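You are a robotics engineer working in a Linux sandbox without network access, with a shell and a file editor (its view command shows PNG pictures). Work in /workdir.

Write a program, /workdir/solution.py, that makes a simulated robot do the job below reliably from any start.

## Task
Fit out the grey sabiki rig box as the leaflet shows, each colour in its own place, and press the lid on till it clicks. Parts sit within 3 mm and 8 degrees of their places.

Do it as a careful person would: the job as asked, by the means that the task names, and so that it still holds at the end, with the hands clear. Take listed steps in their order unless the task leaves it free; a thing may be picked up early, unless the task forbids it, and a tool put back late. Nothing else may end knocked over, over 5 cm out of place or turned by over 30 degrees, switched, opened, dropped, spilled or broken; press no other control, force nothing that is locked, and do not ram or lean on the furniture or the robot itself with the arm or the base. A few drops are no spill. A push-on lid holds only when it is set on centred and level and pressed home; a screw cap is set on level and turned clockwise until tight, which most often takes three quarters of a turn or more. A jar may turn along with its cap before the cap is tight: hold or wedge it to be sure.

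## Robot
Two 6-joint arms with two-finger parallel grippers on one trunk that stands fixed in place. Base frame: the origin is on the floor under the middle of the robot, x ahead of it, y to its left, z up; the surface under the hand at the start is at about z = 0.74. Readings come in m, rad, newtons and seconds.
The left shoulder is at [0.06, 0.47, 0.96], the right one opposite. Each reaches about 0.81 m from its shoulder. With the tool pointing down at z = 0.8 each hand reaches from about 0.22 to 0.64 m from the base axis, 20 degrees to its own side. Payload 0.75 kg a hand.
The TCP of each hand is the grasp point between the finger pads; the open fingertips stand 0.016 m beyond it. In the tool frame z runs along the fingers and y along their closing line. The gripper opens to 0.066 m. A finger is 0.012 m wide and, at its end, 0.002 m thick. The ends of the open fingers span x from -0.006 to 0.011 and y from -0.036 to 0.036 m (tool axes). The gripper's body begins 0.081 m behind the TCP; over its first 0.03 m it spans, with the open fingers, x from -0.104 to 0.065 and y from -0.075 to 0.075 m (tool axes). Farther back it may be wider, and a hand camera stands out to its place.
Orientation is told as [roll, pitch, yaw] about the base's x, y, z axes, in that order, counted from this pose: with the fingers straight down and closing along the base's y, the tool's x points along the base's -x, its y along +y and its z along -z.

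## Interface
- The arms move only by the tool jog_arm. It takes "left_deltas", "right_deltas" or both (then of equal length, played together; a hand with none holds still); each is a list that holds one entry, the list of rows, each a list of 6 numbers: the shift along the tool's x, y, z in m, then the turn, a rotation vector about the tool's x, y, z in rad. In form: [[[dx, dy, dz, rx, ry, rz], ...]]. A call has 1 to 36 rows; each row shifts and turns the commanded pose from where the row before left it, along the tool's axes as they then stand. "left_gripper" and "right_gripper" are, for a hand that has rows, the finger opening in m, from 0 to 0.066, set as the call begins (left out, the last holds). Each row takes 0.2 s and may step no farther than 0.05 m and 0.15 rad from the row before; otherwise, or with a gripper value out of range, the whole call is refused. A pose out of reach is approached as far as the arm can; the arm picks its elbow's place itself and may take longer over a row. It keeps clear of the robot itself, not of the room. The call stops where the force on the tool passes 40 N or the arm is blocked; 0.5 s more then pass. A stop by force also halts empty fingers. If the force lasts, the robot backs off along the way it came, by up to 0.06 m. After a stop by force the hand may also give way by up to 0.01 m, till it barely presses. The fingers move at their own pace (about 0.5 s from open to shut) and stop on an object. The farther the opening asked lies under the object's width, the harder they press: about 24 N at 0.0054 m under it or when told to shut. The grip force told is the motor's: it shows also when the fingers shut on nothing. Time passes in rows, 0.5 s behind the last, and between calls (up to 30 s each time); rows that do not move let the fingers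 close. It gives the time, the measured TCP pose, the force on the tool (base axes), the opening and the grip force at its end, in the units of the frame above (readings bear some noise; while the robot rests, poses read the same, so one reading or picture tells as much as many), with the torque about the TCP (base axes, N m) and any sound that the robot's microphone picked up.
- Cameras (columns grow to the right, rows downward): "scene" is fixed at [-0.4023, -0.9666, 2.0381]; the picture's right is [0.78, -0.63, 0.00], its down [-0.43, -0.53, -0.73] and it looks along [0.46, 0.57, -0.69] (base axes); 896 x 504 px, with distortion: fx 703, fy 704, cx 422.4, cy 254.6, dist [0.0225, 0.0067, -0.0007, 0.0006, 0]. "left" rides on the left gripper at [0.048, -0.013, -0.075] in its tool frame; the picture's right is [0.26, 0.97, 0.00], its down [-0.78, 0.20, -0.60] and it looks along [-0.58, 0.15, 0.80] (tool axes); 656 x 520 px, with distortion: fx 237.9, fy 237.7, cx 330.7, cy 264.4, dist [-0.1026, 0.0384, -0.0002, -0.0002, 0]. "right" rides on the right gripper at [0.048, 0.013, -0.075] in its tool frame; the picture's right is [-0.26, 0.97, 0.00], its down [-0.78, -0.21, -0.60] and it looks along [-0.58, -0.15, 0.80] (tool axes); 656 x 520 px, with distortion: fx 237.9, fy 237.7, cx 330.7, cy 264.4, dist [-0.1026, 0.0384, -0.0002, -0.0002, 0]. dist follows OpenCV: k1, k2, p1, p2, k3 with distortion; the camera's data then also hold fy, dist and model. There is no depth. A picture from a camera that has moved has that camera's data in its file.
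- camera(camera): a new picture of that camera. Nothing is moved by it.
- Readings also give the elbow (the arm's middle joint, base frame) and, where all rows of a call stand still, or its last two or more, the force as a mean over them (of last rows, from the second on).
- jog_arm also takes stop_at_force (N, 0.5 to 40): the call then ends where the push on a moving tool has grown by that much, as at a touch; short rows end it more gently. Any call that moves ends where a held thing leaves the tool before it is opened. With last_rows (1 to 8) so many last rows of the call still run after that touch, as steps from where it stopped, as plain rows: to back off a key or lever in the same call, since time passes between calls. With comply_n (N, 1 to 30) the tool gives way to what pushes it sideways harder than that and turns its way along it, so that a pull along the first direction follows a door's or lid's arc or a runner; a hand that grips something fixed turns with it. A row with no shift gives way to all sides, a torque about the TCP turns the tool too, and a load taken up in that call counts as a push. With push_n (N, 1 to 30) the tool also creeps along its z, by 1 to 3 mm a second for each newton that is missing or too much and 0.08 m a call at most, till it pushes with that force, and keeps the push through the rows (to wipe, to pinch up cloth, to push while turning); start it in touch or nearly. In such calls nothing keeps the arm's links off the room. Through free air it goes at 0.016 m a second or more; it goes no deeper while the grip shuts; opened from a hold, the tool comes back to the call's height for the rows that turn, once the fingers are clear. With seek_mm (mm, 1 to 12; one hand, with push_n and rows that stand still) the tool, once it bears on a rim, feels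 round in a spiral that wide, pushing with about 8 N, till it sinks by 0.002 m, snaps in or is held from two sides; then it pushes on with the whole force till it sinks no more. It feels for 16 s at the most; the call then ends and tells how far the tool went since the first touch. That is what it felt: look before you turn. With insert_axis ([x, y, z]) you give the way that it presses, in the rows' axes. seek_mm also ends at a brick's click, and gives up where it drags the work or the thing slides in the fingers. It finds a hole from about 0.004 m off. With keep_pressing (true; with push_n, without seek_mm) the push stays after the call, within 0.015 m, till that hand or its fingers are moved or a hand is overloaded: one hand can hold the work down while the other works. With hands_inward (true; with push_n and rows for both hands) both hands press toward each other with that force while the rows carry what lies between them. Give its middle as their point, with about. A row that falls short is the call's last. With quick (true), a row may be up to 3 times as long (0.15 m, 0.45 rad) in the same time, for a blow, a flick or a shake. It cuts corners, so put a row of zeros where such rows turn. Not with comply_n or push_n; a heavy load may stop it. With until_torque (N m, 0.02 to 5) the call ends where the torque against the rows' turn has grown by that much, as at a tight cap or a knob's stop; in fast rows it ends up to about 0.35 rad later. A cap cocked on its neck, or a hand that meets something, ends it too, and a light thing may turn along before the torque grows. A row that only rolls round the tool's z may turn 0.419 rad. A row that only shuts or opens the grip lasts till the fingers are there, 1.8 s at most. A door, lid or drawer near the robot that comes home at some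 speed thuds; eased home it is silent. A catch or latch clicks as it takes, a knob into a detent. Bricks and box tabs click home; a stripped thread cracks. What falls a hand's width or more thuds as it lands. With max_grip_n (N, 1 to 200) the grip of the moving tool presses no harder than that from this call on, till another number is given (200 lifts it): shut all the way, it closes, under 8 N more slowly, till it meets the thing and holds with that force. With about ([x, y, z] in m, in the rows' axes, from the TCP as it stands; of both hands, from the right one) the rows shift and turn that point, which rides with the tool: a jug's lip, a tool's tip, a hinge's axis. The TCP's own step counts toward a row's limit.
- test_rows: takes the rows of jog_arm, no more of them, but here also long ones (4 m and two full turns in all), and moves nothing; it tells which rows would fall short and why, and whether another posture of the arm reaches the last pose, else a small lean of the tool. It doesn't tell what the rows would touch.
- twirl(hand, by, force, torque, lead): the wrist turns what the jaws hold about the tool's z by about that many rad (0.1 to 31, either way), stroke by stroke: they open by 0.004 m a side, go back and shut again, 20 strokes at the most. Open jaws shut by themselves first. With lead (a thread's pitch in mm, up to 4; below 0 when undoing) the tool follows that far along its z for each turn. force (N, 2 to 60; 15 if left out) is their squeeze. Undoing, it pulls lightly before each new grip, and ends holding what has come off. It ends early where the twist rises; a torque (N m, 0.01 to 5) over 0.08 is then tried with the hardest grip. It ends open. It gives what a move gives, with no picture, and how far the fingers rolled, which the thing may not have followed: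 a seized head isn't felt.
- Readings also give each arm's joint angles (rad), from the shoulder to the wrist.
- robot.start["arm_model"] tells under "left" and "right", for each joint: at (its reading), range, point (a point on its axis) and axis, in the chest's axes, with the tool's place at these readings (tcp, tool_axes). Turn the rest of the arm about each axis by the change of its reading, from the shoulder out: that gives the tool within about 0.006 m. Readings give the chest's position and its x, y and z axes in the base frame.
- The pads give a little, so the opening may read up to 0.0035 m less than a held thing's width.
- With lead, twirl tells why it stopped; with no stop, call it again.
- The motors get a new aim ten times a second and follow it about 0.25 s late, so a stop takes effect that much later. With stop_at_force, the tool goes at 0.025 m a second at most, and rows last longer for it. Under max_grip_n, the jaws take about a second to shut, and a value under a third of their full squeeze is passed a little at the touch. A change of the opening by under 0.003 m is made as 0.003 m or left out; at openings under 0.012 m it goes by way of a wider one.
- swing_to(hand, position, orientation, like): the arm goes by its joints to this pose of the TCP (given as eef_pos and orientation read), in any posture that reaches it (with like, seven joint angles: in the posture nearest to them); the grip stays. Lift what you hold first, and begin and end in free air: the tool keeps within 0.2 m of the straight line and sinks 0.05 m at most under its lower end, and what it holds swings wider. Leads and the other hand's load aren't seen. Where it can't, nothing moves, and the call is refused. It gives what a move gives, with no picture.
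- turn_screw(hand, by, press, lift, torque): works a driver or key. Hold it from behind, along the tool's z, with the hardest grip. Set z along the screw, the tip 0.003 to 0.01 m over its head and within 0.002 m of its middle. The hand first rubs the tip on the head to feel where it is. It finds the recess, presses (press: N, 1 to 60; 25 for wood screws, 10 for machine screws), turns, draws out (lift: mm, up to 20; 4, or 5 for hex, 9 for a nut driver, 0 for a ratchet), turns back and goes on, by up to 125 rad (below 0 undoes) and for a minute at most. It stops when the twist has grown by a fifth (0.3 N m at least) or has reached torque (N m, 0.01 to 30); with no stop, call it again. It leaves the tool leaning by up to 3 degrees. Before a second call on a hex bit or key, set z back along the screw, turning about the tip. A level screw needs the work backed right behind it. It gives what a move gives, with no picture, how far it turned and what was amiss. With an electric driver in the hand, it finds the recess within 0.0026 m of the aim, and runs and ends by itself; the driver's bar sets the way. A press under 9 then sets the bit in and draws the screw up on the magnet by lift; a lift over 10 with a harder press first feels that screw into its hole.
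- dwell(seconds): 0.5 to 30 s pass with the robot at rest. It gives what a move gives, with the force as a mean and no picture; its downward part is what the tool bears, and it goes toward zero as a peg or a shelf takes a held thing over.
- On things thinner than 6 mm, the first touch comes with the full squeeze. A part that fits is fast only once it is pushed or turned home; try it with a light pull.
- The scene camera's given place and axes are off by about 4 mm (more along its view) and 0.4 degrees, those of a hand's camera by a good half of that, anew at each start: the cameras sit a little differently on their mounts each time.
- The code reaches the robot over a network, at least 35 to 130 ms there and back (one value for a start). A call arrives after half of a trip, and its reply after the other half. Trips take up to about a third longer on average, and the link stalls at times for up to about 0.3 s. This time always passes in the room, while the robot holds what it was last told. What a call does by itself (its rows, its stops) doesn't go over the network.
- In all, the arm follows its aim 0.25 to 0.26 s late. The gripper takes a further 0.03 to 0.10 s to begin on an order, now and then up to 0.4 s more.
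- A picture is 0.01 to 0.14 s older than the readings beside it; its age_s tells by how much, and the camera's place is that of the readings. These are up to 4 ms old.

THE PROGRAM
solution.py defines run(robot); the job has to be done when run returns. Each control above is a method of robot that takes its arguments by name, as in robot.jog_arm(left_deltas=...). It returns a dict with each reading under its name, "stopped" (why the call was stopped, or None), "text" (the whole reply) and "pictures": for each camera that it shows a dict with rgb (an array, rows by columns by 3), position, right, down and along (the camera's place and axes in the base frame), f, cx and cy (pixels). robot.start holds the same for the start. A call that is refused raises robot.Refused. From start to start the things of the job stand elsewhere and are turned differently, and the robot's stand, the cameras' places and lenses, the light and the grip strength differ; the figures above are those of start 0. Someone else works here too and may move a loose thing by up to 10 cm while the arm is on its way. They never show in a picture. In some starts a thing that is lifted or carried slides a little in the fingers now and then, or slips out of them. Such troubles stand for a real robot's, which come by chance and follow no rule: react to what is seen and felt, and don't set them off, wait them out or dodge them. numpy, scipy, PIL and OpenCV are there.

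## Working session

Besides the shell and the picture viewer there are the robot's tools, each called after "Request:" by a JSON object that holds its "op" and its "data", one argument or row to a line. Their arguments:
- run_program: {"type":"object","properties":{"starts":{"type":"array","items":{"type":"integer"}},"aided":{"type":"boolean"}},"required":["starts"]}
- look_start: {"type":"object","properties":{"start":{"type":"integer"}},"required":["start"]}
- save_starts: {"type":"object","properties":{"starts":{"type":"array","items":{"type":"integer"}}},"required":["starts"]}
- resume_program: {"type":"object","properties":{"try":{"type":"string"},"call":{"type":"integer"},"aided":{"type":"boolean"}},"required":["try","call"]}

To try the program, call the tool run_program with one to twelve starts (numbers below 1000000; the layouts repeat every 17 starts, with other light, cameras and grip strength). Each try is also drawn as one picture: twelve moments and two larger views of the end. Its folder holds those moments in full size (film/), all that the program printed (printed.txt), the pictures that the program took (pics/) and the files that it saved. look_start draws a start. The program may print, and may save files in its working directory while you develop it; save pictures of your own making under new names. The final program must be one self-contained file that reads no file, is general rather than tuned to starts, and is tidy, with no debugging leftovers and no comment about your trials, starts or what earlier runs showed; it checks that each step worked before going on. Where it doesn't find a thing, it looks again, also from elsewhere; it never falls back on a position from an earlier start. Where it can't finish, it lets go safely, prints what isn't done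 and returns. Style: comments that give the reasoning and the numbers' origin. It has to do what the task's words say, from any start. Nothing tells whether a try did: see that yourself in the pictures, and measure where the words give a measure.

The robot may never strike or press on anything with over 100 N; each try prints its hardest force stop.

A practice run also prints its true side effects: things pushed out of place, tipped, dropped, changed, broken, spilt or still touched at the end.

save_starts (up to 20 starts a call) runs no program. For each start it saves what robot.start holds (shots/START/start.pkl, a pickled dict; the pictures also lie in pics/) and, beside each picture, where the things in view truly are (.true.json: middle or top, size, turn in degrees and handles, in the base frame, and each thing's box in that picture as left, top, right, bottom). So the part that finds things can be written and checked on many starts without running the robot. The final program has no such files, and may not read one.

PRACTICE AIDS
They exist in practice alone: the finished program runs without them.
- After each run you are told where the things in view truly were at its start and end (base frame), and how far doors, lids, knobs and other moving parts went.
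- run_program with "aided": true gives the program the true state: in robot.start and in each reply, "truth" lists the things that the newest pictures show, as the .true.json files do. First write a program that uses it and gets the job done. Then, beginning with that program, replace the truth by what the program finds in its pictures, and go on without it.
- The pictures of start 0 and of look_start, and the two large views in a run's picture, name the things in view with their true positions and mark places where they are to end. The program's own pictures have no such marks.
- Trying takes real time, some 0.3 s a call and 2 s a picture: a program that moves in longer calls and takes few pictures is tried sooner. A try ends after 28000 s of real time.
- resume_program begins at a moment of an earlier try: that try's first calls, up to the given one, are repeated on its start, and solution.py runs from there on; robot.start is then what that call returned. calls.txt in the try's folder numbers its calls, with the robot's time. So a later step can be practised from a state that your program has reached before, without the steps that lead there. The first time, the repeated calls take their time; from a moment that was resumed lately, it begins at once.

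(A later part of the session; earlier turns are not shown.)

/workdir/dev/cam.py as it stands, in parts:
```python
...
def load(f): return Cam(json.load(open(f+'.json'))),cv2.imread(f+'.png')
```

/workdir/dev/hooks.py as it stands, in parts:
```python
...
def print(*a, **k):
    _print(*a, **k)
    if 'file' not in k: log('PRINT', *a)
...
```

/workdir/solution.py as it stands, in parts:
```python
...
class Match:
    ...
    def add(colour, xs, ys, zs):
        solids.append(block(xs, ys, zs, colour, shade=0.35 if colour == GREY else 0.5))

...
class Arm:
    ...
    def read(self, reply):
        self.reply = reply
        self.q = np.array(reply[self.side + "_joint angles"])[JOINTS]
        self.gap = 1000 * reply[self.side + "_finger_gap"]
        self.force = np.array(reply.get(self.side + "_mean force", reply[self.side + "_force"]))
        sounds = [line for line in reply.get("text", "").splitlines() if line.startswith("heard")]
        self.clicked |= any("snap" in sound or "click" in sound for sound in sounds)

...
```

```bash
cd /workdir; cat src/80_bench.py
```

```text
# ------------------------------------------------------------------ the bench

class Bench:
    """What is known of the table and the arms, and the looks and trips that it takes to keep that up."""

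    # Spots whose views from 220 mm overlap and together cover the board and the table around it.
    LOOKOUTS = ((-100, 200), (-140, 10), (-130, -230), (100, -170), (100, 40), (110, 250), (0, -380), (-60, 380))

    def __init__(self, robot):
        self.robot, self.kit = robot, Body(kit_shape())
        self.steps = leaflet_steps()
        self.parts = [part for group in self.steps for part in group]
        self.arms = [Arm(robot, side) for side in ("right", "left")]
        self.fixtures, self.ground = [self.kit], None
        self.working = None     # the arm that is out over the board

    def standing(self, *but):
        but += tuple(arm.load.part for arm in self.arms if arm.load)
        return [part for part in self.parts if part.pose is not None and part not in but]

    def around(self, *but):
        return self.fixtures + self.standing(*but)

    def terrain(self, *but):
        return Terrain(self.standing(*but), self.ground)

    def clicked(self, part):
        return part.snaps and any(arm.clicked for arm in self.arms)

    # -- getting ready

    def picture(self, camera):
        return View(self.robot.camera(camera=camera)["pictures"][camera])

    def fit_mount(self, arm):
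        """Find where the camera sits on the hand from the outline of the fingers, wide open and nearly shut."""
        cov = spread(2.2, 0.2)      # the makers' figures
        for opening in (20, WIDE_OPEN):
            arm.set_fingers(opening)
            view = self.picture(arm.side)
            view.pose = arm.mount
            match = fit_camera(view, arm.fingers(np.eye(4)), [], arm.mount, cov)
            if match.score > 0.4:
                arm.mount, cov = match.pose, match.cov

    def get_ready(self):
        view = View(self.robot.start["pictures"]["scene"])
        for arm in self.arms:
            arm.swing(arm.parked)
        kit_in_base = locate_kit(view, self.kit)
        if kit_in_base is None:
            view = self.picture("scene")
            kit_in_base = locate_kit(view, self.kit)
        if kit_in_base is None:
            raise Setback("the box is not to be seen")
        easel = locate_easel(view, self.kit)
        self.fixtures += [easel] if easel else []
        self.ground = Terrain(self.fixtures)
        for arm in self.arms:
            self.fit_mount(arm)
            arm.calibration = Calibration(arm.links, kit_in_base, arm.q)

    # -- looking

    def look(self, arm):
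        """A picture of the hand's camera, placed by the kit in it. The arm's calibration learns from it."""
        view = self.picture(arm.side)
        # The first match is searched for widely, and all later ones build on it. So it has to be a good one.
        doubts, toll, least = ((0, 0.1, 0.4), 0.08, 0.3) if arm.calibration.learnt else ((0.5, 1, 1, 1.5, 1.5), 0, 0.42)
        trials = []
        for doubt in doubts:
            calibration = copy.copy(arm.calibration)
            calibration.loosen(doubt)
            tool = calibration.tool(arm.q)
            view.pose = tool @ arm.mount
            match = fit_camera(view, [self.kit], self.around()[1:], tool, calibration.spread(arm.q), arm.carried(tool))
            trials.append((match.score - toll * len(trials), match, calibration))
            if match.score > 0.5:
                break
        _, match, calibration = max(trials, key=lambda trial: trial[0])
        if match.score > least:
            calibration.learn(arm.q, match)
            arm.calibration = calibration
            arm.q = calibration.joints(match.pose)      # finer than the joints read
        view.pose, view.hand = arm.tool @ arm.mount, arm.carried(arm.tool)
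        return view

    def see(self, view, part, *guesses):
        """Bring a part's pose up to date. Returns whether it shows.

        A guess is a height over the last pose, a spread in place and in bearing, and a footing.
        A later guess has to earn its place by a clearly better match.
        """
        best, bar, others, last = None, part.least_score, self.around(part), part.pose
        for height, shift, yaw, footing in guesses:
            match = fit_at_rest(view, part, raised(last, height), others, shift, yaw, footing)
            if match.score > bar and match.count >= 12:
                best, bar = match, match.score + 0.08
                part.pose, part.footing = match.pose, footing
            bar = max(bar, part.least_score + 0.1)
            if bar > 0.8:
                break
        return best is not None

    def see_load(self, arm, view, margin):
        """Bring the pose of the part in the fingers up to date. A slip has to match better by the margin.

        One camera can hardly tell how far a small part is. But the pads leave it free only in their own plane,
        so the likely slips are tried one by one: along the fingers, downward, round the pads, and any of these.
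        """
        tool, load = arm.tool, arm.load
        down = unit(-tool[2, :3] * [1, 0, 1])
        slips = [(far * way, (0.5, 0.3, 2.5), 2) for way in [Z] + [down] * bool(down[2] < 0.97) for far in (-4, 4, 10)]
        slips += [(0 * Z, (0.8, 0.3, 1.5), 12), (6 * down, (0.8, 0.3, 3), 12), (4 * down, (4, 0.4, 5), 10)]
        rocking = min(1.2, 0.6 / load.part.shape.radius / DEG)      # a grip that holds lets no end move far
        trials = [(load.seat, (0.5, 0.3, 0.6), rocking)] + [(pose(slip) @ load.gripped, *rest) for slip, *rest in slips]
        bar = load.part.least_score
        for number, (where, shift, angle) in enumerate(trials):
            body = Body(load.part.shape, tool @ where)
            cov = spread(shift, (0.7, angle, 0.7), tool, body.pose[:3, 3] - carry(tool, PAD))
            match = fit_body(view, body, self.around(), cov, arm.fingers(tool))
            found = inverse(tool) @ match.pose
            between_pads = number == 0 or abs(carry(found @ inverse(load.gripped), PAD)[1]) < 1.5
            if match.score > bar and match.count >= 12 and between_pads:
                load.pose, load.seat = found, found if number else load.seat
                bar = match.score + (0.04 if number else margin)
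            if bar > 0.8:
                break
        view.hand = arm.carried(tool)

    # -- trips

    def travel(self, arm, goal, opening=None):
        """Go up, across above everything, and down to a pose of the tool."""
        if self.working not in (None, arm):
            self.park()
        self.working = arm
        if not arm.aim_known:
            self.check(arm, arm.shift(raised(arm.tool, max(150 - arm.tool[2, 3], 0))))
            arm.swing(arm.q)
        points = np.vstack([BODY_POINTS, finger_points(max(arm.gap, opening or 0), 0), arm.load_points()])
        start, end, terrain = arm.tool, raised(goal, arm.DROP), self.terrain()
        q_from, q_to = arm.calibration.joints(np.array([start, end]))
        distance = np.linalg.norm((end - start)[:2, 3])
        # The bearing goes the way of the joints, so that the wrist never meets its stops.
        shares = np.r_[0, eased(int(max(distance / (18 if arm.load else 32), np.abs(q_to - q_from).max() / 0.11)) + 2)]
        path = np.array([pose(start[:3, 3] + share * (end - start)[:3, 3],
                              arm.calibration.tool(q_from + share * (q_to - q_from))[:3, :3]) for share in shares])
        path[:, 2, 3] = min(start[2, 3], end[2, 3])
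        path[0], path[-1] = start, end
        lifts = (8 - terrain.room(path, points, 9)).clip(0)
        if distance > 25 and arm.load and all(part.pose is not None for part in self.parts):
            # A part is carried low, as it would bounce and roll away if it fell from high up.
            lifts[:-1] = (12 - terrain.room(path[:-1], points, 10)).clip(0)
        elif distance > 25:
            lifts = np.maximum(lifts, [TRAVEL_Z - carry(tool, points)[:, 2].min() for tool in path])
        heights = path[:, 2, 3] + lifts
        # One crest and no dips, since the arm cuts corners.
        heights = np.minimum(np.maximum.accumulate(heights), np.maximum.accumulate(heights[::-1])[::-1])
        path[:, 2, 3] = np.maximum(heights, np.maximum(np.r_[heights[1:], 0], np.r_[0, heights[:-1]]))
        # A part is drawn out of its holder slowly.
        drawn = raised(start, min(path[0, 2, 3] - start[2, 3], 18))
        rise = line(start, drawn, 4) + line(drawn, path[0], 12) if arm.load else line(start, path[0], 12)
        self.check(arm, arm.land(goal, rise + list(path), opening=opening))

    def check(self, arm, stopped):
        """Raise a setback if a move did not run to its end or the load has gone."""
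        if arm.load and (arm.gap < 0.4 * arm.load.gap or "left the tool" in (stopped or "")):
            part, here, arm.load = arm.load.part, arm.tool @ arm.load.pose, None
            part.ambiguous = True
            if np.linalg.norm((here - part.pose)[:2, 3]) > 10:      # else it has most likely fallen back where it was
                part.pose = here
                part.lose()
            raise Setback("it slipped out of the fingers")
        if stopped:
            raise Setback(stopped)

    def park(self):
        arm = self.working
        if arm is not None:
            self.travel(arm, arm.calibration.tool(arm.parked))
            self.working = None

    def look_at(self, spot, distance, arm=None):
        """A view with the spot in the upper part of the picture, which the fingers leave free; None if out of reach."""
        own_side = self.arms[int(spot[1] > 20)]
        for arm in [arm] if arm else [self.working or own_side, own_side] if abs(spot[1]) < 100 else [own_side]:
            for lean in range(0, 50, 5):
                tool = pose((*spot[:2], 0), rotation(-lean * DEG * Y) @ TOOL_DOWN)
                tool = tool @ pose(-arm.mount[:3, 3] * [1, 1, 0] - distance * Z)
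                if posture_cost(arm, tool[None])[0] < 0.15 and tool[0, 3] < 20:     # no farther out, for the easel's sake
                    self.travel(arm, tool, WIDE_OPEN)
                    return self.look(arm)
        return None

    def first_look(self, arm, spots):
        """Look from high up till the arm knows where it is."""
        for spot in spots:
            view = self.look_at(spot, 220, arm)
            if arm.calibration.learnt:
                return view
        raise Setback(f"the {arm.side} hand's camera does not make out the kit")

    # -- finding

    def sort_winders(self, view, winders):
        """Tell which winder stands where in their stand, by the colours of their flanges."""
        tints = Tints(view, self.around())
        pixels = np.stack(np.meshgrid(*(np.arange(0, size, 2) for size in view.size)), -1).reshape(-1, 2)
        _, colour, owner = cast(winders + self.fixtures + view.hand, view.eye, view.rays(pixels))
        flanges = [pixels[(owner == i) & (unit(colour) @ unit(winder.colour) > 0.999)] for i, winder in enumerate(winders)]
        if min(map(len, flanges)) < 10:
            raise Setback("the winders' stand is not to be seen")
        votes = np.array([[lookup(like, flange).mean() for flange in flanges]
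                          for like in (tints.like(winder.colour) for winder in winders)])
        for winder, slot in zip(winders, linear_sum_assignment(-np.log(votes + 1e-9))[1]):
            winder.pose = winder.homes[slot].pose

    def sight(self, parts, views):
        """Search the views for these parts, till all are found for sure; else the best sighting counts."""
        sightings = {part: Sighting() for part in parts}
        for view in filter(None, views):
            for part in parts:
                if sightings[part].score < Sighting.SURE:
                    others = self.around(part, *(other for other in parts if sightings[other].score < Sighting.SURE))
                    best = search(view, part, others, Terrain(others[len(self.fixtures):], self.ground), sightings[part])
                    sightings[part], part.pose, part.footing, part.ambiguous = best, best.pose, best.footing, True
            if all(sighting.score >= Sighting.SURE for sighting in sightings.values()):
                break

    def reconsider(self, view, part):
        """From afar, a part that stands may look like one that lies. So a close view is searched afresh."""
        hunch = Sighting(part.pose, part.footing, 0)
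        best = search(view, part, self.around(part), self.terrain(part), hunch, hunch)
        part.pose, part.footing = best.pose, best.footing
        part.ambiguous = abs(best.pose[2, 3] - hunch.pose[2, 3]) > 3

    def views_around(self, where):
        """Close views of a spot from the left, the front and the right."""
        spots = where[:3, 3] * [1, 1, 0] + [(-25, 70, 0), (-85, 0, 0), (-25, -70, 0)]
        return list(filter(None, (self.look_at(spot, 125) for spot in spots)))

    def examine(self, part, hunch, suspects=(), views=None):
        """The sighting that views from several sides make of a hunch."""
        views = views or self.views_around(hunch.pose)
        return Locator(views, part, self.around(part), self.terrain(part)).best(hunch, suspects) if views else hunch

    def find(self, part, view=None):
        """Look for a part around where it last was, then all over the table. Returns whether it shows."""
        def hunches():
            views = self.views_around(part.last)
            near = Sighting(score=Sighting.FAINT)
            for each in filter(None, [view] + views):
                near = search(each, part, self.around(), self.terrain(), near, known=examined)
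            if near.pose is not None:
                yield near, views if np.linalg.norm((near.pose - part.last)[:2, 3]) < 25 else None
            yield Sighting(part.last, PERCHED, 0), views        # too far tipped, maybe, for the search to know it
            for spot in sorted(self.LOOKOUTS, key=lambda spot: np.linalg.norm(spot - part.last[:2, 3])):
                wide = self.look_at(spot, 220)
                far = wide and search(wide, part, self.around(), self.terrain(), Sighting(score=Sighting.FAINT), known=examined)
                if far and far.pose is not None:
                    yield far, None

        part.lose()
        best, examined = Sighting(), []
        for hunch, views in hunches():
            found = self.examine(part, hunch, views=views)
            examined.append(hunch.pose[:3, 3])
            if found.score > best.score and found.edges > part.least_score:
                best = found
            if best.score > Sighting.SURE - 0.1:        # a match in three views is worth more than in one
                break
        part.pose, part.footing, part.ambiguous = best.pose, best.footing, False
        return part.pose is not None

    def survey(self):
        """Get a first idea of where everything is. Each part is looked at again before it is taken."""
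        right, left = self.arms
        winders = [part for part in self.parts if len(part.homes) > 1]
        for part in self.parts:
            if part.homes:
                part.pose = part.homes[winders.index(part) if part in winders else 0].pose
        views = [self.first_look(left, ((-100, 200), (-80, 60), (-130, 130)))]
        self.sort_winders(self.look_at((STAND_X, 250), 130) or views[0], winders)
        views.insert(0, self.first_look(right, ((-140, 10), (-60, -60), (-130, -130))))
        # The lid comes first, as it hides the most.
        loose = sorted((part for part in self.parts if not part.homes), key=lambda part: -part.shape.radius)
        self.sight(loose, itertools.chain(views, (self.look_at(spot, 220) for spot in self.LOOKOUTS[2:])))
```

```bash
cd /workdir; cat src/50_arm.py src/60_plan.py
```

```text
# ------------------------------------------------------------------ the arms

JOINTS = [0, 1, 3, 4, 5, 6]         # the third of the seven readings belongs to no joint


class Setback(Exception):
    """Something did not go as planned."""


def about(axis, angles):
    """Rotation matrices about a coordinate axis (0, 1, 2) for an array of angles."""
    i, j = (axis + 1) % 3, (axis + 2) % 3
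    result = np.zeros(np.shape(angles) + (3, 3))
    result[..., axis, axis] = 1
    result[..., i, i] = result[..., j, j] = np.cos(angles)
    result[..., j, i], result[..., i, j] = np.sin(angles), -np.sin(angles)
    return result


class Linkage:
    """The arm as its readings take it to be: waist, shoulder, elbow and a three-axis wrist."""

    def __init__(self, start, side):
        model = start["arm_model"][side]
        shoulder, elbow, wrist, tcp = 1000 * np.array([model["point"][i] for i in (1, 3, 5)] + [model["tcp"]])
        self.shoulder = shoulder + 1000 * np.array(start["chest position"])
        self.upper, self.fore, self.hand = np.linalg.norm([elbow - shoulder, wrist - elbow, tcp - wrist], axis=1)
        self.sense = np.sign(model["axis"][0][2])       # the left arm's rolling joints count the other way
        outward = about(2, self.sense * model["at"][0])[:, 0]
        self.crank = np.arctan2((elbow - shoulder) @ outward, (elbow - shoulder)[2]) - model["at"][1]
        self.limits = np.array(model["range"])[JOINTS].T

    def forward(self, q):
        q = np.moveaxis(q, -1, 0)
        waist = about(2, self.sense * q[0])
        forearm = waist @ about(1, q[1] + q[2])
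        axes = forearm @ about(2, self.sense * q[3]) @ about(1, q[4]) @ about(2, self.sense * q[5])
        result = np.tile(np.eye(4), q.shape[1:] + (1, 1))
        result[..., :3, :3] = axes
        result[..., :3, 3] = (self.shoulder + self.upper * (waist @ about(1, q[1] + self.crank))[..., 2]
                              + self.fore * forearm[..., 2] + self.hand * axes[..., 2])
        return result

    def reach(self, q):
        """How far out from the shoulder the wrist is."""
        return self.upper * np.sin(q[1] + self.crank) + self.fore * np.sin(q[1] + q[2])

    def stand_in(self, q):
        """The turns of the joints, the shoulder's being 1, that move a thing in the fingers the least."""
        slopes = np.array([difference(self.forward(q + 1e-5 * e), self.forward(q)) for e in np.eye(6)]).T
        slopes[3:] *= 50        # mm from the pads to a part's far end
        return np.insert(np.linalg.lstsq(np.delete(slopes, 1, 1), -slopes[:, 1], rcond=None)[0], 1, 1)

    def joints(self, tools):
        """Joint angles with the elbow up; for a pose out of reach, those with the elbow nearly straight."""
        x, y, z = np.moveaxis(tools[..., :3, 3] - self.hand * tools[..., :3, 2] - self.shoulder, -1, 0)
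        bend = np.arccos(((x * x + y * y + z * z - self.upper ** 2 - self.fore ** 2)
                          / (2 * self.upper * self.fore)).clip(-1, 0.985))
        waist = np.arctan2(y, x)
        lift = np.arctan2(np.hypot(x, y), z) - np.arctan2(self.fore * np.sin(bend), self.upper + self.fore * np.cos(bend))
        m = np.swapaxes(about(2, waist) @ about(1, lift + bend), -1, -2) @ tools[..., :3, :3]
        return np.stack([self.sense * waist, lift - self.crank, bend + self.crank,
                         self.sense * np.arctan2(m[..., 1, 2], m[..., 0, 2]), np.arccos(m[..., 2, 2].clip(-1, 1)),
                         self.sense * np.arctan2(m[..., 2, 1], -m[..., 2, 0])], -1)


class Calibration:
    """Where the hand truly is in kit axes for given joint readings, learnt from the pictures.

    A Kalman filter holds 18 errors: of the arm's footing, of each joint's zero and of the hand on the wrist.
    """

    ENCODER = 0.45e-3       # rad; the joints read in steps of 1.5 mrad
    DRIFT = 0.25e-3         # rad per picture, for what the 18 errors do not explain

    def __init__(self, links, kit_in_base, q):
        self.links = links
        self.footing = inverse(kit_in_base) @ pose(links.shoulder)
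        self.errors, self.cov = np.zeros(18), np.zeros((18, 18))
        # The hand is degrees off in its bearing but only millimetres in its place, so at a usual
        # posture the errors cancel, except for the 12 mm to which the scene camera finds the kit.
        cancel = np.eye(18)
        cancel[:3, 3:] = -self._linear(q)[0][:3, 3:]
        root = cancel * np.r_[[12.0] * 3, [0.015] * 3, [0.04] * 6, [3.0] * 3, [0.01] * 3]
        self.cov = self.doubt = root @ root.T
        self.learnt = False

    def _ends(self, errors):
        return nudged(self.footing, errors[:6]) @ pose(-self.links.shoulder), nudged(np.eye(4), errors[12:])

    def tool(self, q, errors=None):
        errors = self.errors if errors is None else errors
        foot, tip = self._ends(errors)
        return foot @ self.links.forward(q + errors[6:12]) @ tip

    def joints(self, tools):
        foot, tip = self._ends(self.errors)
        return self.links.joints(inverse(foot) @ tools @ inverse(tip)) - self.errors[6:12]

    def _linear(self, q):
        """The tool's derivatives by the errors, and the covariance of its pose."""
        now = self.tool(q)
        slopes = np.array([difference(self.tool(q, self.errors + 1e-5 * e), now) for e in np.eye(18)]).T / 1e-5
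        by_joints = slopes[:, 6:12]
        return slopes, slopes @ self.cov @ slopes.T + self.ENCODER ** 2 * by_joints @ by_joints.T + spread(0.15, 0.03)

    def spread(self, q):
        return self._linear(q)[1]

    def learn(self, q, match):
        """Take over a match that was made with spread(q) as its prior."""
        slopes, prior = self._linear(q)
        gain = self.cov @ slopes.T @ np.linalg.inv(prior)
        aim = nudged(self.tool(q), slopes @ gain @ difference(match.pose, self.tool(q)))
        self.errors = self.errors + gain @ difference(match.pose, self.tool(q))
        self.errors = self.errors + gain @ difference(aim, self.tool(q))        # what the linear step left over
        self.cov = self.cov - gain @ (prior - match.cov) @ gain.T
        self.cov[6:12, 6:12] += self.DRIFT ** 2 * np.eye(6)
        self.learnt = True

    def loosen(self, share):
        self.cov = self.cov + share ** 2 * self.doubt


def finger_shape(side):
    """A finger in tool axes with its tip on y = 0, from its outline in the hand's camera.

    Only its outer part is plain enough to be matched; the rest just hides what lies behind it.
    """
    def ring(z, x0, x1, y0, y1):
        return [(x0, side * y0, z), (x1, side * y0, z), (x1, side * y1, z), (x0, side * y1, z)]

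    waist = ring(-18, -13.3, 15.6, 3.2, 15.6)
    return Shape([Solid([ring(15.7, -1.2, 8.8, 0, 1.1), waist], (0, 0, 0)),
                  Solid([waist, ring(-52, -26, 23, 6.5, 31)], (0, 0, 0), drawn=False),
                  Solid([ring(-38, -20, 19, 5.5, 26), ring(-50, -26, 28, 6, 33), ring(-85, -26, 28, 6, 33)],
                        (0, 0, 0), drawn=False)])


FINGERS = {side: finger_shape(side) for side in (-1, 1)}
TIPS = np.array([(3.8, -8, 15.7), (3.8, 8, 15.7)])      # tool axes: two points between the fingertips
WIDE_OPEN = 66.0
TOOL_DOWN = np.diag([-1.0, 1.0, -1.0])


def eased(count):
    """Shares of a way that start and end gently."""
    share = np.arange(1, count + 1) / count
    return (share + share ** 2 * (3 - 2 * share)) / 2


def line(start, end, pace):
    """Poses on the straight way between two, about 'pace' mm apart."""
    way = difference(end, start)
    count = int(max(np.linalg.norm(way[:3]) / pace, np.linalg.norm(way[3:]) / 0.08)) + 1
    return [nudged(start, share * way) for share in np.arange(1, count + 1) / count]


class Load:
    """A part in the fingers, with its width between the pads and what the opening reads on it."""

    def __init__(self, part, where, width, gap):
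        self.part, self.width, self.gap = part, width, gap
        self.gripped = where    # tool axes: where it was gripped,
        self.seat = where       # where it was last seen to slide to,
        self.pose = where       # and where the newest picture shows it


class Arm:
    """One arm, moved in kit axes in spite of its soft, sticky joints.

    A joint rests anywhere within its play of its command plus a sag, and trails by that play when it moves.
    So commands lead by the play. The figures are from step tests; the sag is learnt further at each landing.
    """

    PLAY = 1e-3 * np.array([2.2, 0, 6.5, 3.5, 3.5, 3])
    SAG = 1e-3 * np.array([0, 4.5, 10, 0, -1.5, -1.5])
    BY_REACH = 1e-3 * np.array([0, 0.035, 0, 0, 0, 0])      # per mm: the shoulder bears more, the farther out
    STIFFNESS = np.array([400, 400, 300, 70, 70, 70])       # N m per rad
    ROLLING = np.array([True, False, False, True, False, True])
    DROP = 10           # mm of descent, after which every joint that takes part has used up its play

    def __init__(self, robot, side):
        self.robot, self.side = robot, side
        self.links, self.calibration = Linkage(robot.start, side), None
        # Parked, the hand hangs over its own end of the board, out of the other's way.
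        self.parked = self.links.joints(pose((300, 330 if side == "left" else -330, 1000), TOOL_DOWN))
        self.sag, self.lesson = self.SAG.copy(), None
        self.way = np.zeros(6)      # which way each joint was last driven
        self.clicked = False        # whether a click was heard since this was last reset
        self.read(robot.start)
        self.aim, self.aim_known = self.links.forward(self.q), False        # the commanded pose, in the base frame
        told = pose(1000 * np.array(robot.start[side + "_eef_pos"]),
                    Rotation.from_euler("xyz", robot.start[side + "_orientation"]).as_matrix() @ TOOL_DOWN)
        self.mount = inverse(told) @ View(robot.start["pictures"][side]).told
        self.load = None

    def read(self, reply):
        self.reply = reply
        self.q = np.array(reply[self.side + "_joint angles"])[JOINTS]
        self.gap = 1000 * reply[self.side + "_finger_gap"]
        self.force = np.array(reply.get(self.side + "_mean force", reply[self.side + "_force"]))
        sounds = [line for line in reply.get("text", "").splitlines() if line.startswith("heard")]
        self.clicked |= any("snap" in sound or "click" in sound for sound in sounds)

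    @property
    def tool(self):
        return self.calibration.tool(self.q)

    def fingers(self, tool):
        return [Body(shape, tool @ pose(side * self.gap / 2 * Y)) for side, shape in FINGERS.items()]

    def carried(self, tool):
        """The fingers and what they hold."""
        return self.fingers(tool) + ([Body(self.load.part.shape, tool @ self.load.pose)] if self.load else [])

    def load_points(self):
        return carry(self.load.pose, self.load.part.shape.points[::4]) if self.load else np.zeros((0, 3))

    def swing(self, q):
        """Go to a posture by an absolute command, after which the commanded pose is known for sure."""
        aim = self.links.forward(q)
        angles = Rotation.from_matrix(aim[:3, :3] @ TOOL_DOWN).as_euler("xyz")
        self.read(self.robot.swing_to(hand=self.side, position=(aim[:3, 3] / 1000).tolist(),
                                      orientation=angles.tolist(), like=np.insert(q, 2, 0).tolist()))
        self.aim, self.aim_known, self.lesson, self.way = aim, True, None, np.zeros(6)

    def lose_aim(self):
        """After a stop or a push the robot goes on from about where the tool is."""
        self.aim, self.aim_known, self.lesson, self.way = self.links.forward(self.q), False, None, np.zeros(6)

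    def send(self, aims, opening=None, **options):
        """Command these poses one after the other. Returns why the arm stopped short, or None."""
        rows = []
        for aim in aims:
            way = difference(aim, self.aim)
            for left in range(int(max(np.linalg.norm(way[:3]) / 49, np.linalg.norm(way[3:]) / 0.147)) + 1, 0, -1):
                shift, twist = difference(aim, self.aim).reshape(2, 3) @ self.aim[:3, :3] / left
                rows.append(np.r_[shift / 1000, twist].round(4))        # the robot takes four decimals
                self.aim = self.aim @ pose(1000 * rows[-1][:3], rotation(rows[-1][3:]))
        if opening is not None:
            options[self.side + "_gripper"] = float(np.clip(opening, 0, WIDE_OPEN)) / 1000
        for first in range(0, len(rows), 36):
            self.read(self.robot.jog_arm(**{self.side + "_deltas": [np.array(rows[first:first + 36]).tolist()]}, **options))
            stopped = self.reply["stopped"] or "out of reach" in self.reply["text"] and "the pose is out of reach"
            if stopped:
                self.lose_aim()
                return stopped
        return None

    def _band(self, q):
        """The joints' sag and play in a posture."""
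        more = self.BY_REACH * self.links.reach(q)
        return self.sag + more, self.PLAY + more

    def _learn_sag(self):
        """Learn from the last landing. This waits till the next move, as a picture may tell the joints more finely."""
        if self.lesson is not None:
            sag, play = self._band(self.q)
            lag = self.q - self.links.joints(self.aim) - sag
            news = np.where(self.lesson != 0, lag + self.lesson * play, lag - lag.clip(-play, play))
            if np.abs(news).max() < 0.025:      # more than that comes from touching something
                self.sag = (self.sag + 0.4 * news).clip(self.SAG - 0.02, self.SAG + 0.02)
            self.lesson = None

    def follow(self, tools, learn=False, sinking=False, **options):
        """Go through these tool poses, one a row. Returns why the arm stopped short, or None.

        Turning the shoulder back jerks the hand up by some 5 mm. So in sinking, the other joints stand in for it.
        """
        self._learn_sag()
        now = turned_at = self.q
        # A rolling joint is best commanded to the middle of its play, where the scatter does not move it.
        command = np.where(self.ROLLING, now - self.sag, self.links.joints(self.aim))
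        aims, way = [], np.where(self.ROLLING, 0, self.way)
        for goal in self.calibration.joints(np.array(tools)):
            if sinking and way[1] >= 0 and goal[1] < now[1]:
                goal = goal + (now[1] - goal[1]) * self.links.stand_in(now)
            sag, play = self._band(goal)
            onward = (goal - now) * way > 0
            moving = onward | (np.abs(goal - now) > 0.3 * play)     # turning round for less would only add error
            turned_at = np.where(moving & ~onward, now, turned_at)
            way, now = np.where(moving, np.sign(goal - now), way), np.where(moving, goal, now)
            command = np.where(moving, goal - sag + play * way, command)
            aims.append(self.links.forward(command))
        self.way = way
        stopped = self.send(aims + aims[-1:], **options)
        if learn and not stopped:
            self.lesson = way * (np.abs(now - turned_at) > 2e-3)
        return stopped

    def shift(self, goal, pace=6.0, **options):
        return self.follow(line(self.tool, goal, pace), **options)

    def land(self, goal, via=(), then=(), **options):
        """Come straight down on a pose, which is the one way to reach it within about half a millimetre."""
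        above = raised(goal, self.DROP)
        path = list(via) + line(via[-1] if len(via) else self.tool, above, 12) + [above] + line(above, goal, 4)
        return self.follow(path + ([goal] + list(then) if len(then) else []), learn=not len(then), **options)

    def miss(self, goal, points):
        """How far the points (tool axes) lie from where the goal has them: sideways at most, and their mean height."""
        off = carry(self.tool, points) - carry(goal, points)
        return np.linalg.norm(off[:, :2], axis=1).max(), off[:, 2].mean()

    def set_fingers(self, opening, **options):
        self._learn_sag()
        self.send([self.aim] * 2, opening, **options)

    def bear_down(self, force):
        """Bring the force on the tool toward this many N, straight up.

        A command that just lies deeper would also push sideways, since the arm is stiffest along its length.
        So each joint is led by the torque that is still missing there.
        """
        tip = self.links.forward(self.q) @ pose(TIPS.mean(0))
        levers = [(self.links.forward(self.q + 1e-4 * e) @ pose(TIPS.mean(0)) - tip)[:3, 3] / 0.1 for e in np.eye(6)]
        lead = np.array(levers) @ (self.force - force * Z) / self.STIFFNESS
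        command = self.links.joints(self.aim)
        return self.send([self.links.forward(command + share * lead) for share in (0.5, 1, 1, 1)])
# ------------------------------------------------------------------ room for the hand

class Terrain:
    """The height of whatever stands on the table, on a grid of 1 mm in kit axes."""

    CORNER, SIZE = np.array([-320, -600]), (720, 1200)

    def __init__(self, bodies, base=None):
        self.heights = np.full(self.SIZE, TABLE_Z, np.float32) if base is None else base.heights.copy()
        self._grown = {}
        for body in bodies:
            for solid in body.shape.solids:
                self._add(solid, body.pose)

    def _add(self, solid, where):
        corners = carry(where, solid.corners)[:, :2] - self.CORNER
        low, high = np.floor(corners.min(0)).clip(0, self.SIZE).astype(int), np.ceil(corners.max(0) + 1).clip(0, self.SIZE).astype(int)
        x, y = np.ogrid[low[0]:high[0], low[1]:high[1]]
        normals = solid.normals @ where[:3, :3].T
        offsets = solid.offsets + normals @ where[:3, 3] - normals[:, :2] @ self.CORNER
        top, bottom = np.full((x.size, y.size), np.inf), np.full((x.size, y.size), -np.inf)
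        for (a, b, c), offset in zip(normals, offsets):
            # Steep faces are pushed out by a third of a cell, so that thin plates leave no gaps.
            limit = (offset + 0.3 * np.hypot(a, b) - a * x - b * y) / (c if abs(c) > 1e-6 else 1e-6)
            top, bottom = (top, np.maximum(bottom, limit)) if c < -1e-6 else (np.minimum(top, limit), bottom)
        patch = self.heights[low[0]:high[0], low[1]:high[1]]
        patch[:] = np.where(top > bottom, np.maximum(patch, top), patch)

    def grown(self, margin):
        if margin not in self._grown:
            offsets = np.arange(-int(margin), int(margin) + 1)
            disc = (np.hypot(*np.meshgrid(offsets, offsets)) <= margin).astype(np.uint8)
            self._grown[margin] = cv2.dilate(self.heights, disc)
        return self._grown[margin]

    def under(self, points, margin):
        """The greatest height within the margin of each point."""
        cells = np.rint(points[..., :2] - self.CORNER).astype(np.int32)
        return self.grown(margin)[cells[..., 0].clip(0, self.SIZE[0] - 1), cells[..., 1].clip(0, self.SIZE[1] - 1)]

    def room(self, poses, points, margin):
        """For each pose, how far the points that it carries stay above the terrain."""
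        placed = points.astype(np.float32) @ np.swapaxes(poses[:, :3, :3], 1, 2).astype(np.float32) + poses[:, None, :3, 3].astype(np.float32)
        return (placed[..., 2] - self.under(placed, margin)).min(1)

    def free_spots(self):
        """The four roomiest spots on the bare board, each with its distance from anything else."""
        bare = cv2.distanceTransform((np.abs(self.heights) < 0.5).astype(np.uint8), cv2.DIST_L2, 5)
        for _ in range(4):
            cell = np.unravel_index(bare.argmax(), bare.shape)
            yield np.r_[cell + self.CORNER, 0], bare[cell]
            cv2.circle(bare, (int(cell[1]), int(cell[0])), 80, 0, -1)


def finger_points(opening, width):
    """Points on both fingers when open, and on their tips when shut on this width."""
    points = []
    for back in (0, 2.5, 5, 8, 12, 17, 23, 30, 38, 47, 57, 68):
        xs = np.linspace(-1.2 - 0.36 * back, 8.8 + 0.2 * back + 6 * (back > 55), 4 + int(back > 10) + int(back > 25))
        points += [(x, opening / 2 + 1.1 + 0.43 * back, 15.7 - back) for x in xs]
        points += [(x, width / 2 + 0.1 * back + 0.5, 15.7 - back) for x in xs[[0, -1]]]
    return np.vstack([points, np.multiply(points, [1, -1, 1])])


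def body_points():
    """Points on the gripper's body, within the robot's data and as the scene camera shows it.

    The fingers' rail is wide but shallow; the camera stands out in front and a narrow housing behind.
    """
    points = [(x, y, z) for x, z in ((-32, -111), (-32, -81), (-16, -81), (0, -81), (16, -81), (32, -81), (32, -111))
              for y in np.linspace(-75, 75, 11)]
    points += [(x, y, z) for x, z in ((42, -74), (58, -66), (68, -76), (68, -95)) for y in np.linspace(-28, 28, 5)]
    points += [(x, y, z) for x, z in ((-62, -110), (-76, -104), (-90, -98), (-104, -92), (-110, -104), (-116, -118))
               for y in np.linspace(-24, 24, 4)]
    points += [(60 * np.cos(a), 60 * np.sin(a), z) for a in np.arange(12) * np.pi / 6 for z in (-150, -200, -240)]
    return np.array(points)


BODY_POINTS = body_points()
DECK_X, DECK_Z = 185, 855       # base frame: by test_rows, the robot keeps its hands out of the space before and under these

# From roomy to tight: the gap at each side of the part, the gap around the fingers, and a cost.
FITS = ((7, 5, 0), (5, 3.5, 0.1), (3.5, 2.5, 0.3), (2.5, 1.5, 0.7), (2, 0.9, 1.5))
SNUG = (0.5, 0, 1.6)    # enough to let go: the neighbours that the fingers then nudge all have a millimetre of play
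TRAVEL_Z = 72       # above all that stands on the board; the lid's handle is the highest at 62


def opening_for(width, gap):
    return min(width + 2 * gap, WIDE_OPEN)


def posture_cost(arm, tools):
    q = arm.calibration.joints(tools)
    low, high = arm.links.limits
    spare = np.minimum(q - low, high - q).min(1)
    # Near a straight elbow or wrist, small moves of the hand need large ones of the joints.
    cost = 4 * (0.9 - q[:, 2]).clip(0) ** 2 + 4 * (0.6 - q[:, 4]).clip(0) ** 2 + 0.02 * np.abs(q[:, 5])
    cost += 100 * (0.15 - spare).clip(0) ** 2 + 40 * (0.65 - q[:, 2]).clip(0) ** 2
    in_base = arm.links.forward(q)
    x, z = (in_base[:, axis, :3] @ BODY_POINTS.T + in_base[:, axis, 3:] for axis in (0, 2))
    on_deck = ((x < DECK_X) & (z < DECK_Z)).any(1)
    return np.where((spare > 0.02) & (q[:, 2] > 0.45) & (q[:, 4] > 0.3) & ~on_deck, cost, np.inf)


def rate(arm, terrain, tools, width, spare=0):
    """The cost of having the hand at each of these poses around a part, and the opening to use there."""
    cost = posture_cost(arm, tools) + 0.5 * (np.arccos(-tools[:, 2, 2].clip(-1, 1)) / (45 * DEG)) ** 2
    cost += 1.5 * (tools[:, 2, :3] @ arm.mount[:3, 2] + 0.75).clip(0) ** 2      # a camera that looks down sees best
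    opening = np.zeros(len(tools))
    rows = np.flatnonzero(np.isfinite(cost))
    # The body should keep 9 mm off everything; it may come nearer only where nothing else will do.
    wide, narrow = (terrain.room(tools[rows], BODY_POINTS, margin) for margin in (9, 4))
    cost[rows] += np.where(wide > 3, (1 - wide / 20).clip(0) ** 2, np.where(narrow > 0, 6, np.inf))
    cost[rows[np.isinf(posture_cost(arm, pose(40 * Z) @ tools[rows]))]] = np.inf        # the way down from above
    rows = np.flatnonzero(np.isfinite(cost))
    for gap, margin, price in FITS + (SNUG,) * bool(spare):
        lifted = raised(np.eye(4), spare) @ tools[rows]
        fits = terrain.room(lifted, finger_points(opening_for(width, gap), width), margin) > 0.8
        cost[rows[fits]] += price
        opening[rows[fits]] = opening_for(width, gap)
        rows = rows[~fits]
    cost[rows] = np.inf
    return cost, opening


def rate_grips(arm, terrain, part, poses, spare=0):
    """The cost of each of the part's grips (columns) at each of its poses (rows)."""
    cost = np.full((len(poses), len(part.grips)), np.inf)
    ups = poses[:, 2, :3]
    # The hand comes straight down, so the fingers have to close about level, and it leans 60 degrees at most.
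    fair = (ups @ part.grips[:, :3, 2].T < -0.49) & (np.abs(ups @ part.grips[:, :3, 1].T) < 0.3) & clear_grips(part)
    for width in np.unique(part.widths):
        rows, columns = np.nonzero(fair & (part.widths == width))
        if len(rows):
            tools = poses[rows] @ part.grips[columns]
            keys = np.rint(tools[:, :3].reshape(-1, 12) * np.tile([200, 200, 200, 5], 3) + 0.123) @ np.sqrt(np.arange(2, 14) + 0.37)
            _, firsts, copies = np.unique(keys, return_index=True, return_inverse=True)
            cost[rows, columns] = rate(arm, terrain, tools[firsts], width, spare)[0][copies] + part.grip_costs[columns] / 2
    return cost


@functools.cache
def clear_grips(part):
    """Which grips keep the gripper's body 4 mm off the part itself."""
    points = BODY_POINTS @ np.swapaxes(part.grips[:, :3, :3], 1, 2) + part.grips[:, None, :3, 3]
    low, high = part.shape.corners.min(0) - 4, part.shape.corners.max(0) + 4
    near = ((points > low) & (points < high)).all(-1)
    inside = np.zeros_like(near)
    for solid in part.shape.solids:
        inside[near] |= (points[near] @ solid.normals.T - solid.offsets < 4).all(-1)
    return ~inside.any(1)


class Route:
    """The cheapest way of a part to its place: with one grip, or set down and taken anew up to twice."""

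    REGRIP = 2.0

    def __init__(self, part, arms, terrain):
        self.part, self.arms, self.terrain = part, arms, terrain
        self.berths = [part.berth.at(where) for where in part.place @ part.twins]
        # A part from a holder keeps the bearing that it has there, which is the leaflet's.
        self.to_go = np.where(np.arange(len(self.berths)) > 0, 0.4 * bool(part.homes), 0.0)
        self.finals = len(self.berths)
        self.placing = self._rate(self.berths, part.spare)
        self.widened = False        # whether stops on the way have been taken into account
        self.short = 0              # mm by which the fingers may fall short of the picked grip

    def _rate(self, berths, spare):
        poses = np.array([berth.pose for berth in berths])
        return np.array([rate_grips(arm, self.terrain, self.part, poses, spare) for arm in self.arms])

    def _add_stops(self):
        part, stops = self.part, []
        for berth in part.relays:
            if self.terrain.under(berth.pose[:3, 3], 0) < berth.pose[2, 3] - 8:     # no other part sits there
                stops += [berth.at(where) for where in berth.pose @ part.twins]
        if not part.relays or part.host is not None:
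            for spot_at, room in self.terrain.free_spots():
                stops += [Berth(pose(spot_at) @ spin @ rest) for rest in part.rests for spin in spins(Z, 24)
                          if np.linalg.norm((rest[:3, :3] @ part.half)[:2]) + 5 < room]
        self.widened = True
        if not stops:
            return
        costs = self._rate(stops, self.short)
        self.berths[self.finals:] = stops
        self.placing = np.concatenate([self.placing[:, :self.finals], costs], 1)
        self.to_go = np.r_[self.to_go[:self.finals], np.full(len(stops), np.inf)]
        for _ in range(2):
            self.to_go[self.finals:] = self.REGRIP + (costs + self._onward()[:, None]).min((0, 2))

    def _onward(self):
        """For each arm and grip, the cost of all that follows the pick."""
        return (self.placing + self.to_go[:, None]).min(1)

    def pick(self, working, favoured=None):
        """The arm and the number of the grip to take the part with from where it is now, or None."""
        bias = np.zeros((len(self.arms), len(self.part.grips)))
        bias += [[0.15 * (arm is not working)] for arm in self.arms]
        for arm, tool in self.part.grudges:
            alike = np.einsum("nij,ij->n", (self.part.pose @ self.part.grips)[:, :3, :3], tool[:3, :3]) > 2.8    # 26 degrees
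            bias[self.arms.index(arm)] += 0.4 * alike
        if favoured is not None:
            bias[self.arms.index(favoured[0]), favoured[1]] -= 0.5
        # Where nothing else will do, the fingertips may come to rest on something a little short of the grip.
        for self.short in (0, 3):
            cost = self._rate([Berth(self.part.pose)], self.short)[:, 0] + bias
            if (cost + self._onward()).min() > self.REGRIP + 0.5:
                self._add_stops()
            total = cost + self._onward()
            if np.isfinite(total.min()):
                arm, grip = np.unravel_index(total.argmin(), total.shape)
                return self.arms[arm], grip
        return None

    def rule_out(self, berth):
        """Give up a berth, with its twins, for the present grip."""
        if not self.widened:
            self._add_stops()
        self.to_go[[np.allclose(other.pose[:3, 3], berth.pose[:3, 3]) for other in self.berths]] = np.inf

    def berth_for(self, arm):
        """The berth to bring the part to as it sits in the hand, and whether that is its place; or None."""
        tools = np.array([berth.pose for berth in self.berths]) @ inverse(arm.load.pose)
        total = self.to_go.copy()
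        for rows, spare in ((slice(self.finals), self.part.spare), (slice(self.finals, None), self.short)):
            total[rows] += rate(arm, self.terrain, tools[rows], arm.load.width, spare)[0]
        total[(tools[:, 2, 2] > -0.45) | (np.abs(tools[:, 2, 1]) > 0.3)] = np.inf
        if np.isfinite(total.min()):
            return self.berths[total.argmin()], total.argmin() < self.finals
        if not self.widened:
            self._add_stops()
            return self.berth_for(arm)
        return None
```

```bash
cd /workdir; cat dev/build.py; cat dev/sum.py | head -60; cat dev/lg.sh; cat dev/ed.py
```

```text
import sys,glob,pickle
src=''.join(open(f).read().rstrip('\n')+'\n\n\n' for f in sorted(glob.glob('/workdir/src/*.py'))).rstrip('\n')+'\n'
if len(sys.argv)>1:
    S={tuple(pickle.load(open(f'/workdir/shots/{i}/start.pkl','rb'))['left_eef_pos']):i for i in range(17)}
    src+=f'\n_STARTS={S!r}\n'+open('/workdir/dev/hooks.py').read()
    for f in sys.argv[2:]: src+='\n'+open(f).read()
open('/workdir/solution.py','w').write(src);compile(src,'solution.py','exec');print(len(src.split('\n')),'lines')
# sum.py run: per start and part: failed go-ins, picks, calls
import sys,glob,re,collections
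for d in sorted(glob.glob(f'/workdir/runs/{sys.argv[1]}_start*')):
    F=collections.Counter();N=collections.Counter();S=collections.Counter()
    for l in open(d+'/log.txt'):
        m=re.search(r'GO_IN (.*) False',l)
        if m:F[m[1]]+=1
        m=re.search(r'GO_IN (.*) True',l)
        if m:N[m[1]]+=1
        m=re.search(r'confirm (.*?) \d\.\d\d/.* S\d',l)
        if m:S[m[1]]+=1
    sh=lambda k:k.replace(' winder','W').replace(' mm sinker','S').replace(' bead tube','T').replace(' divider','D').replace('sinker ','').replace('snap ','')
    print(d.split('start')[-1],'F:',' '.join(f'{sh(k)}×{v}' for k,v in F.items()),'| re:',' '.join(f'{sh(k)}×{v-1-(k=="short divider")}' for k,v in N.items() if v>1+(k=='short divider')),'| st:',' '.join(map(sh,S)))
#!/bin/bash
# lg.sh run start from to [pattern]
awk -v a=$3 -v b=$4 '$1+0>=a && $1+0<=b && $1 ~ /^[0-9]+$/' /workdir/runs/$1_start$2/log.txt | grep -E "${5:-.}" | cut -c1-230 | sed -E 's/  */ /g; s/np\.(int|float)64//g; s/^ ?([0-9]+) [0-9.]+ /\1 /; s/-0\.0/0/g; s/\b0\.0\b/0/g; s/\[ /[/g'
def sub(path, old, new, count=1):
    s=open(path).read(); assert old in s, (path, old); open(path,'w').write(s.replace(old,new,count))
def between(path, a, b, new):
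    s=open(path).read(); i=s.index(a); j=s.index(b,i) if b else len(s); open(path,'w').write(s[:i]+new+s[j:])
G,V,K,P,A,L,F,B,W=['/workdir/src/'+n+'.py' for n in('10_geom','20_vision','30_kit','40_parts','50_arm','60_plan','70_find','80_bench','85_work')];H='/workdir/dev/hooks.py'
```

```bash
cd /workdir; python3 dev/build.py; awk 'length>130{print FILENAME":"FNR": "length}' src/*.py; python3 - <<'E'
import ast,re,collections
s=open('solution.py').read()
t=ast.parse(s)
names=collections.Counter(re.findall(r'[A-Za-z_][A-Za-z_0-9]*',re.sub(r'#.*','',s)))
defs=set()
for n in ast.walk(t):
    if isinstance(n,(ast.FunctionDef,ast.ClassDef)):defs.add(n.name)
    if isinstance(n,ast.Name) and isinstance(n.ctx,ast.Store):defs.add(n.id)
    if isinstance(n,ast.Attribute) and isinstance(n.ctx,ast.Store):defs.add(n.attr)
    if isinstance(n,ast.arg):defs.add(n.arg)
print([d for d in defs if names[d]<2])
# attributes stored but never loaded
st={n.attr for n in ast.walk(t) if isinstance(n,ast.Attribute) and isinstance(n.ctx,ast.Store)}
ld={n.attr for n in ast.walk(t) if isinstance(n,ast.Attribute) and isinstance(n.ctx,ast.Load)}
print(st-ld)
# locals stored never loaded / args unused
for f in ast.walk(t):
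    if isinstance(f,ast.FunctionDef):
        S={n.id for n in ast.walk(f) if isinstance(n,ast.Name) and isinstance(n.ctx,ast.Store)}|{a.arg for a in f.args.args}
        L={n.id for n in ast.walk(f) if isinstance(n,ast.Name) and isinstance(n.ctx,ast.Load)}
        u=S-L-{'_','self'}
        if u:print(f.name,u)
E
python3 -c "
import json,glob
d=json.load(open(glob.glob('/workdir/shots/3/pics/*scene.true.json')[0]));print(json.dumps(d)[:900])"; cat dev/hooks.py | wc -l
```

```text
2360 lines
src/60_plan.py:17: 135
src/60_plan.py:43: 142
src/60_plan.py:136: 132
src/85_work.py:296: 133
['at_height', '__len__']
set()
{"time_s": 0.0, "things": [{"name": "sinker rack", "centre": [0.318, 0.052, 0.773], "size": [0.092, 0.03, 0.03], "yaw": 171.0, "tilt": 0, "foot_top_z": [0.758, 0.788], "box": [394, 298, 429, 331]}, {"name": "thinnest pencil sinker", "centre": [0.325, 0.24, 0.783], "size": [0.01, 0.01, 0.043], "yaw": -90.0, "tilt": 0, "foot_top_z": [0.761, 0.804], "box": [353, 271, 358, 282]}, {"name": "thin pencil sinker", "centre": [0.325, 0.32, 0.783], "size": [0.012, 0.012, 0.043], "yaw": -90.0, "tilt": 0, "foot_top_z": [0.761, 0.804], "box": [329, 258, 335, 270]}, {"name": "thick pencil sinker", "centre": [0.325, 0.2, 0.783], "size": [0.014, 0.014, 0.043], "yaw": -90.0, "tilt": 0, "foot_top_z": [0.761, 0.804], "box": [364, 278, 370, 290]}, {"name": "thickest pencil sinker", "centre": [0.325, 0.28, 0.783], "size": [0.016, 0.016, 0.043], "yaw": -90.0, "tilt": 0, "foot_top_z": [0.761, 0.804], "box": [34
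131
```

```bash
cd /workdir; grep -n "at_height" dev/*.py src/*.py | head; python3 - <<'E'
import json,glob,os,collections
rows=collections.defaultdict(collections.Counter)
for d in sorted(glob.glob('shots/*')):
    n=int(os.path.basename(d));f=glob.glob(d+'/pics/*scene.true.json')
    if not f: continue
    L=n%17;o=[480+50*(L==15),10+(-50 if L==0 else 50 if L in(1,8,10,15) else 0)]
    for t in json.load(open(f[0]))['things']:
        if 'sinker' in t['name'] and 'rack' not in t['name'] or 'divider' in t['name']:
            rows[t['name']][(round(t['centre'][0]*1000-o[0]),round(t['centre'][1]*1000-o[1]))]+=1
for k,v in rows.items():print(k,dict(v))
print(len(glob.glob('shots/*')))
E
```

```text
src/20_vision.py:40:    def at_height(self, pixels, z):
thinnest pencil sinker {(-155, 230): 17}
thin pencil sinker {(-155, 310): 17}
thick pencil sinker {(-155, 190): 17}
thickest pencil sinker {(-155, 270): 17}
long divider {(80, -250): 17}
short divider {(-140, -20): 17, (-140, -65): 17}
17
```

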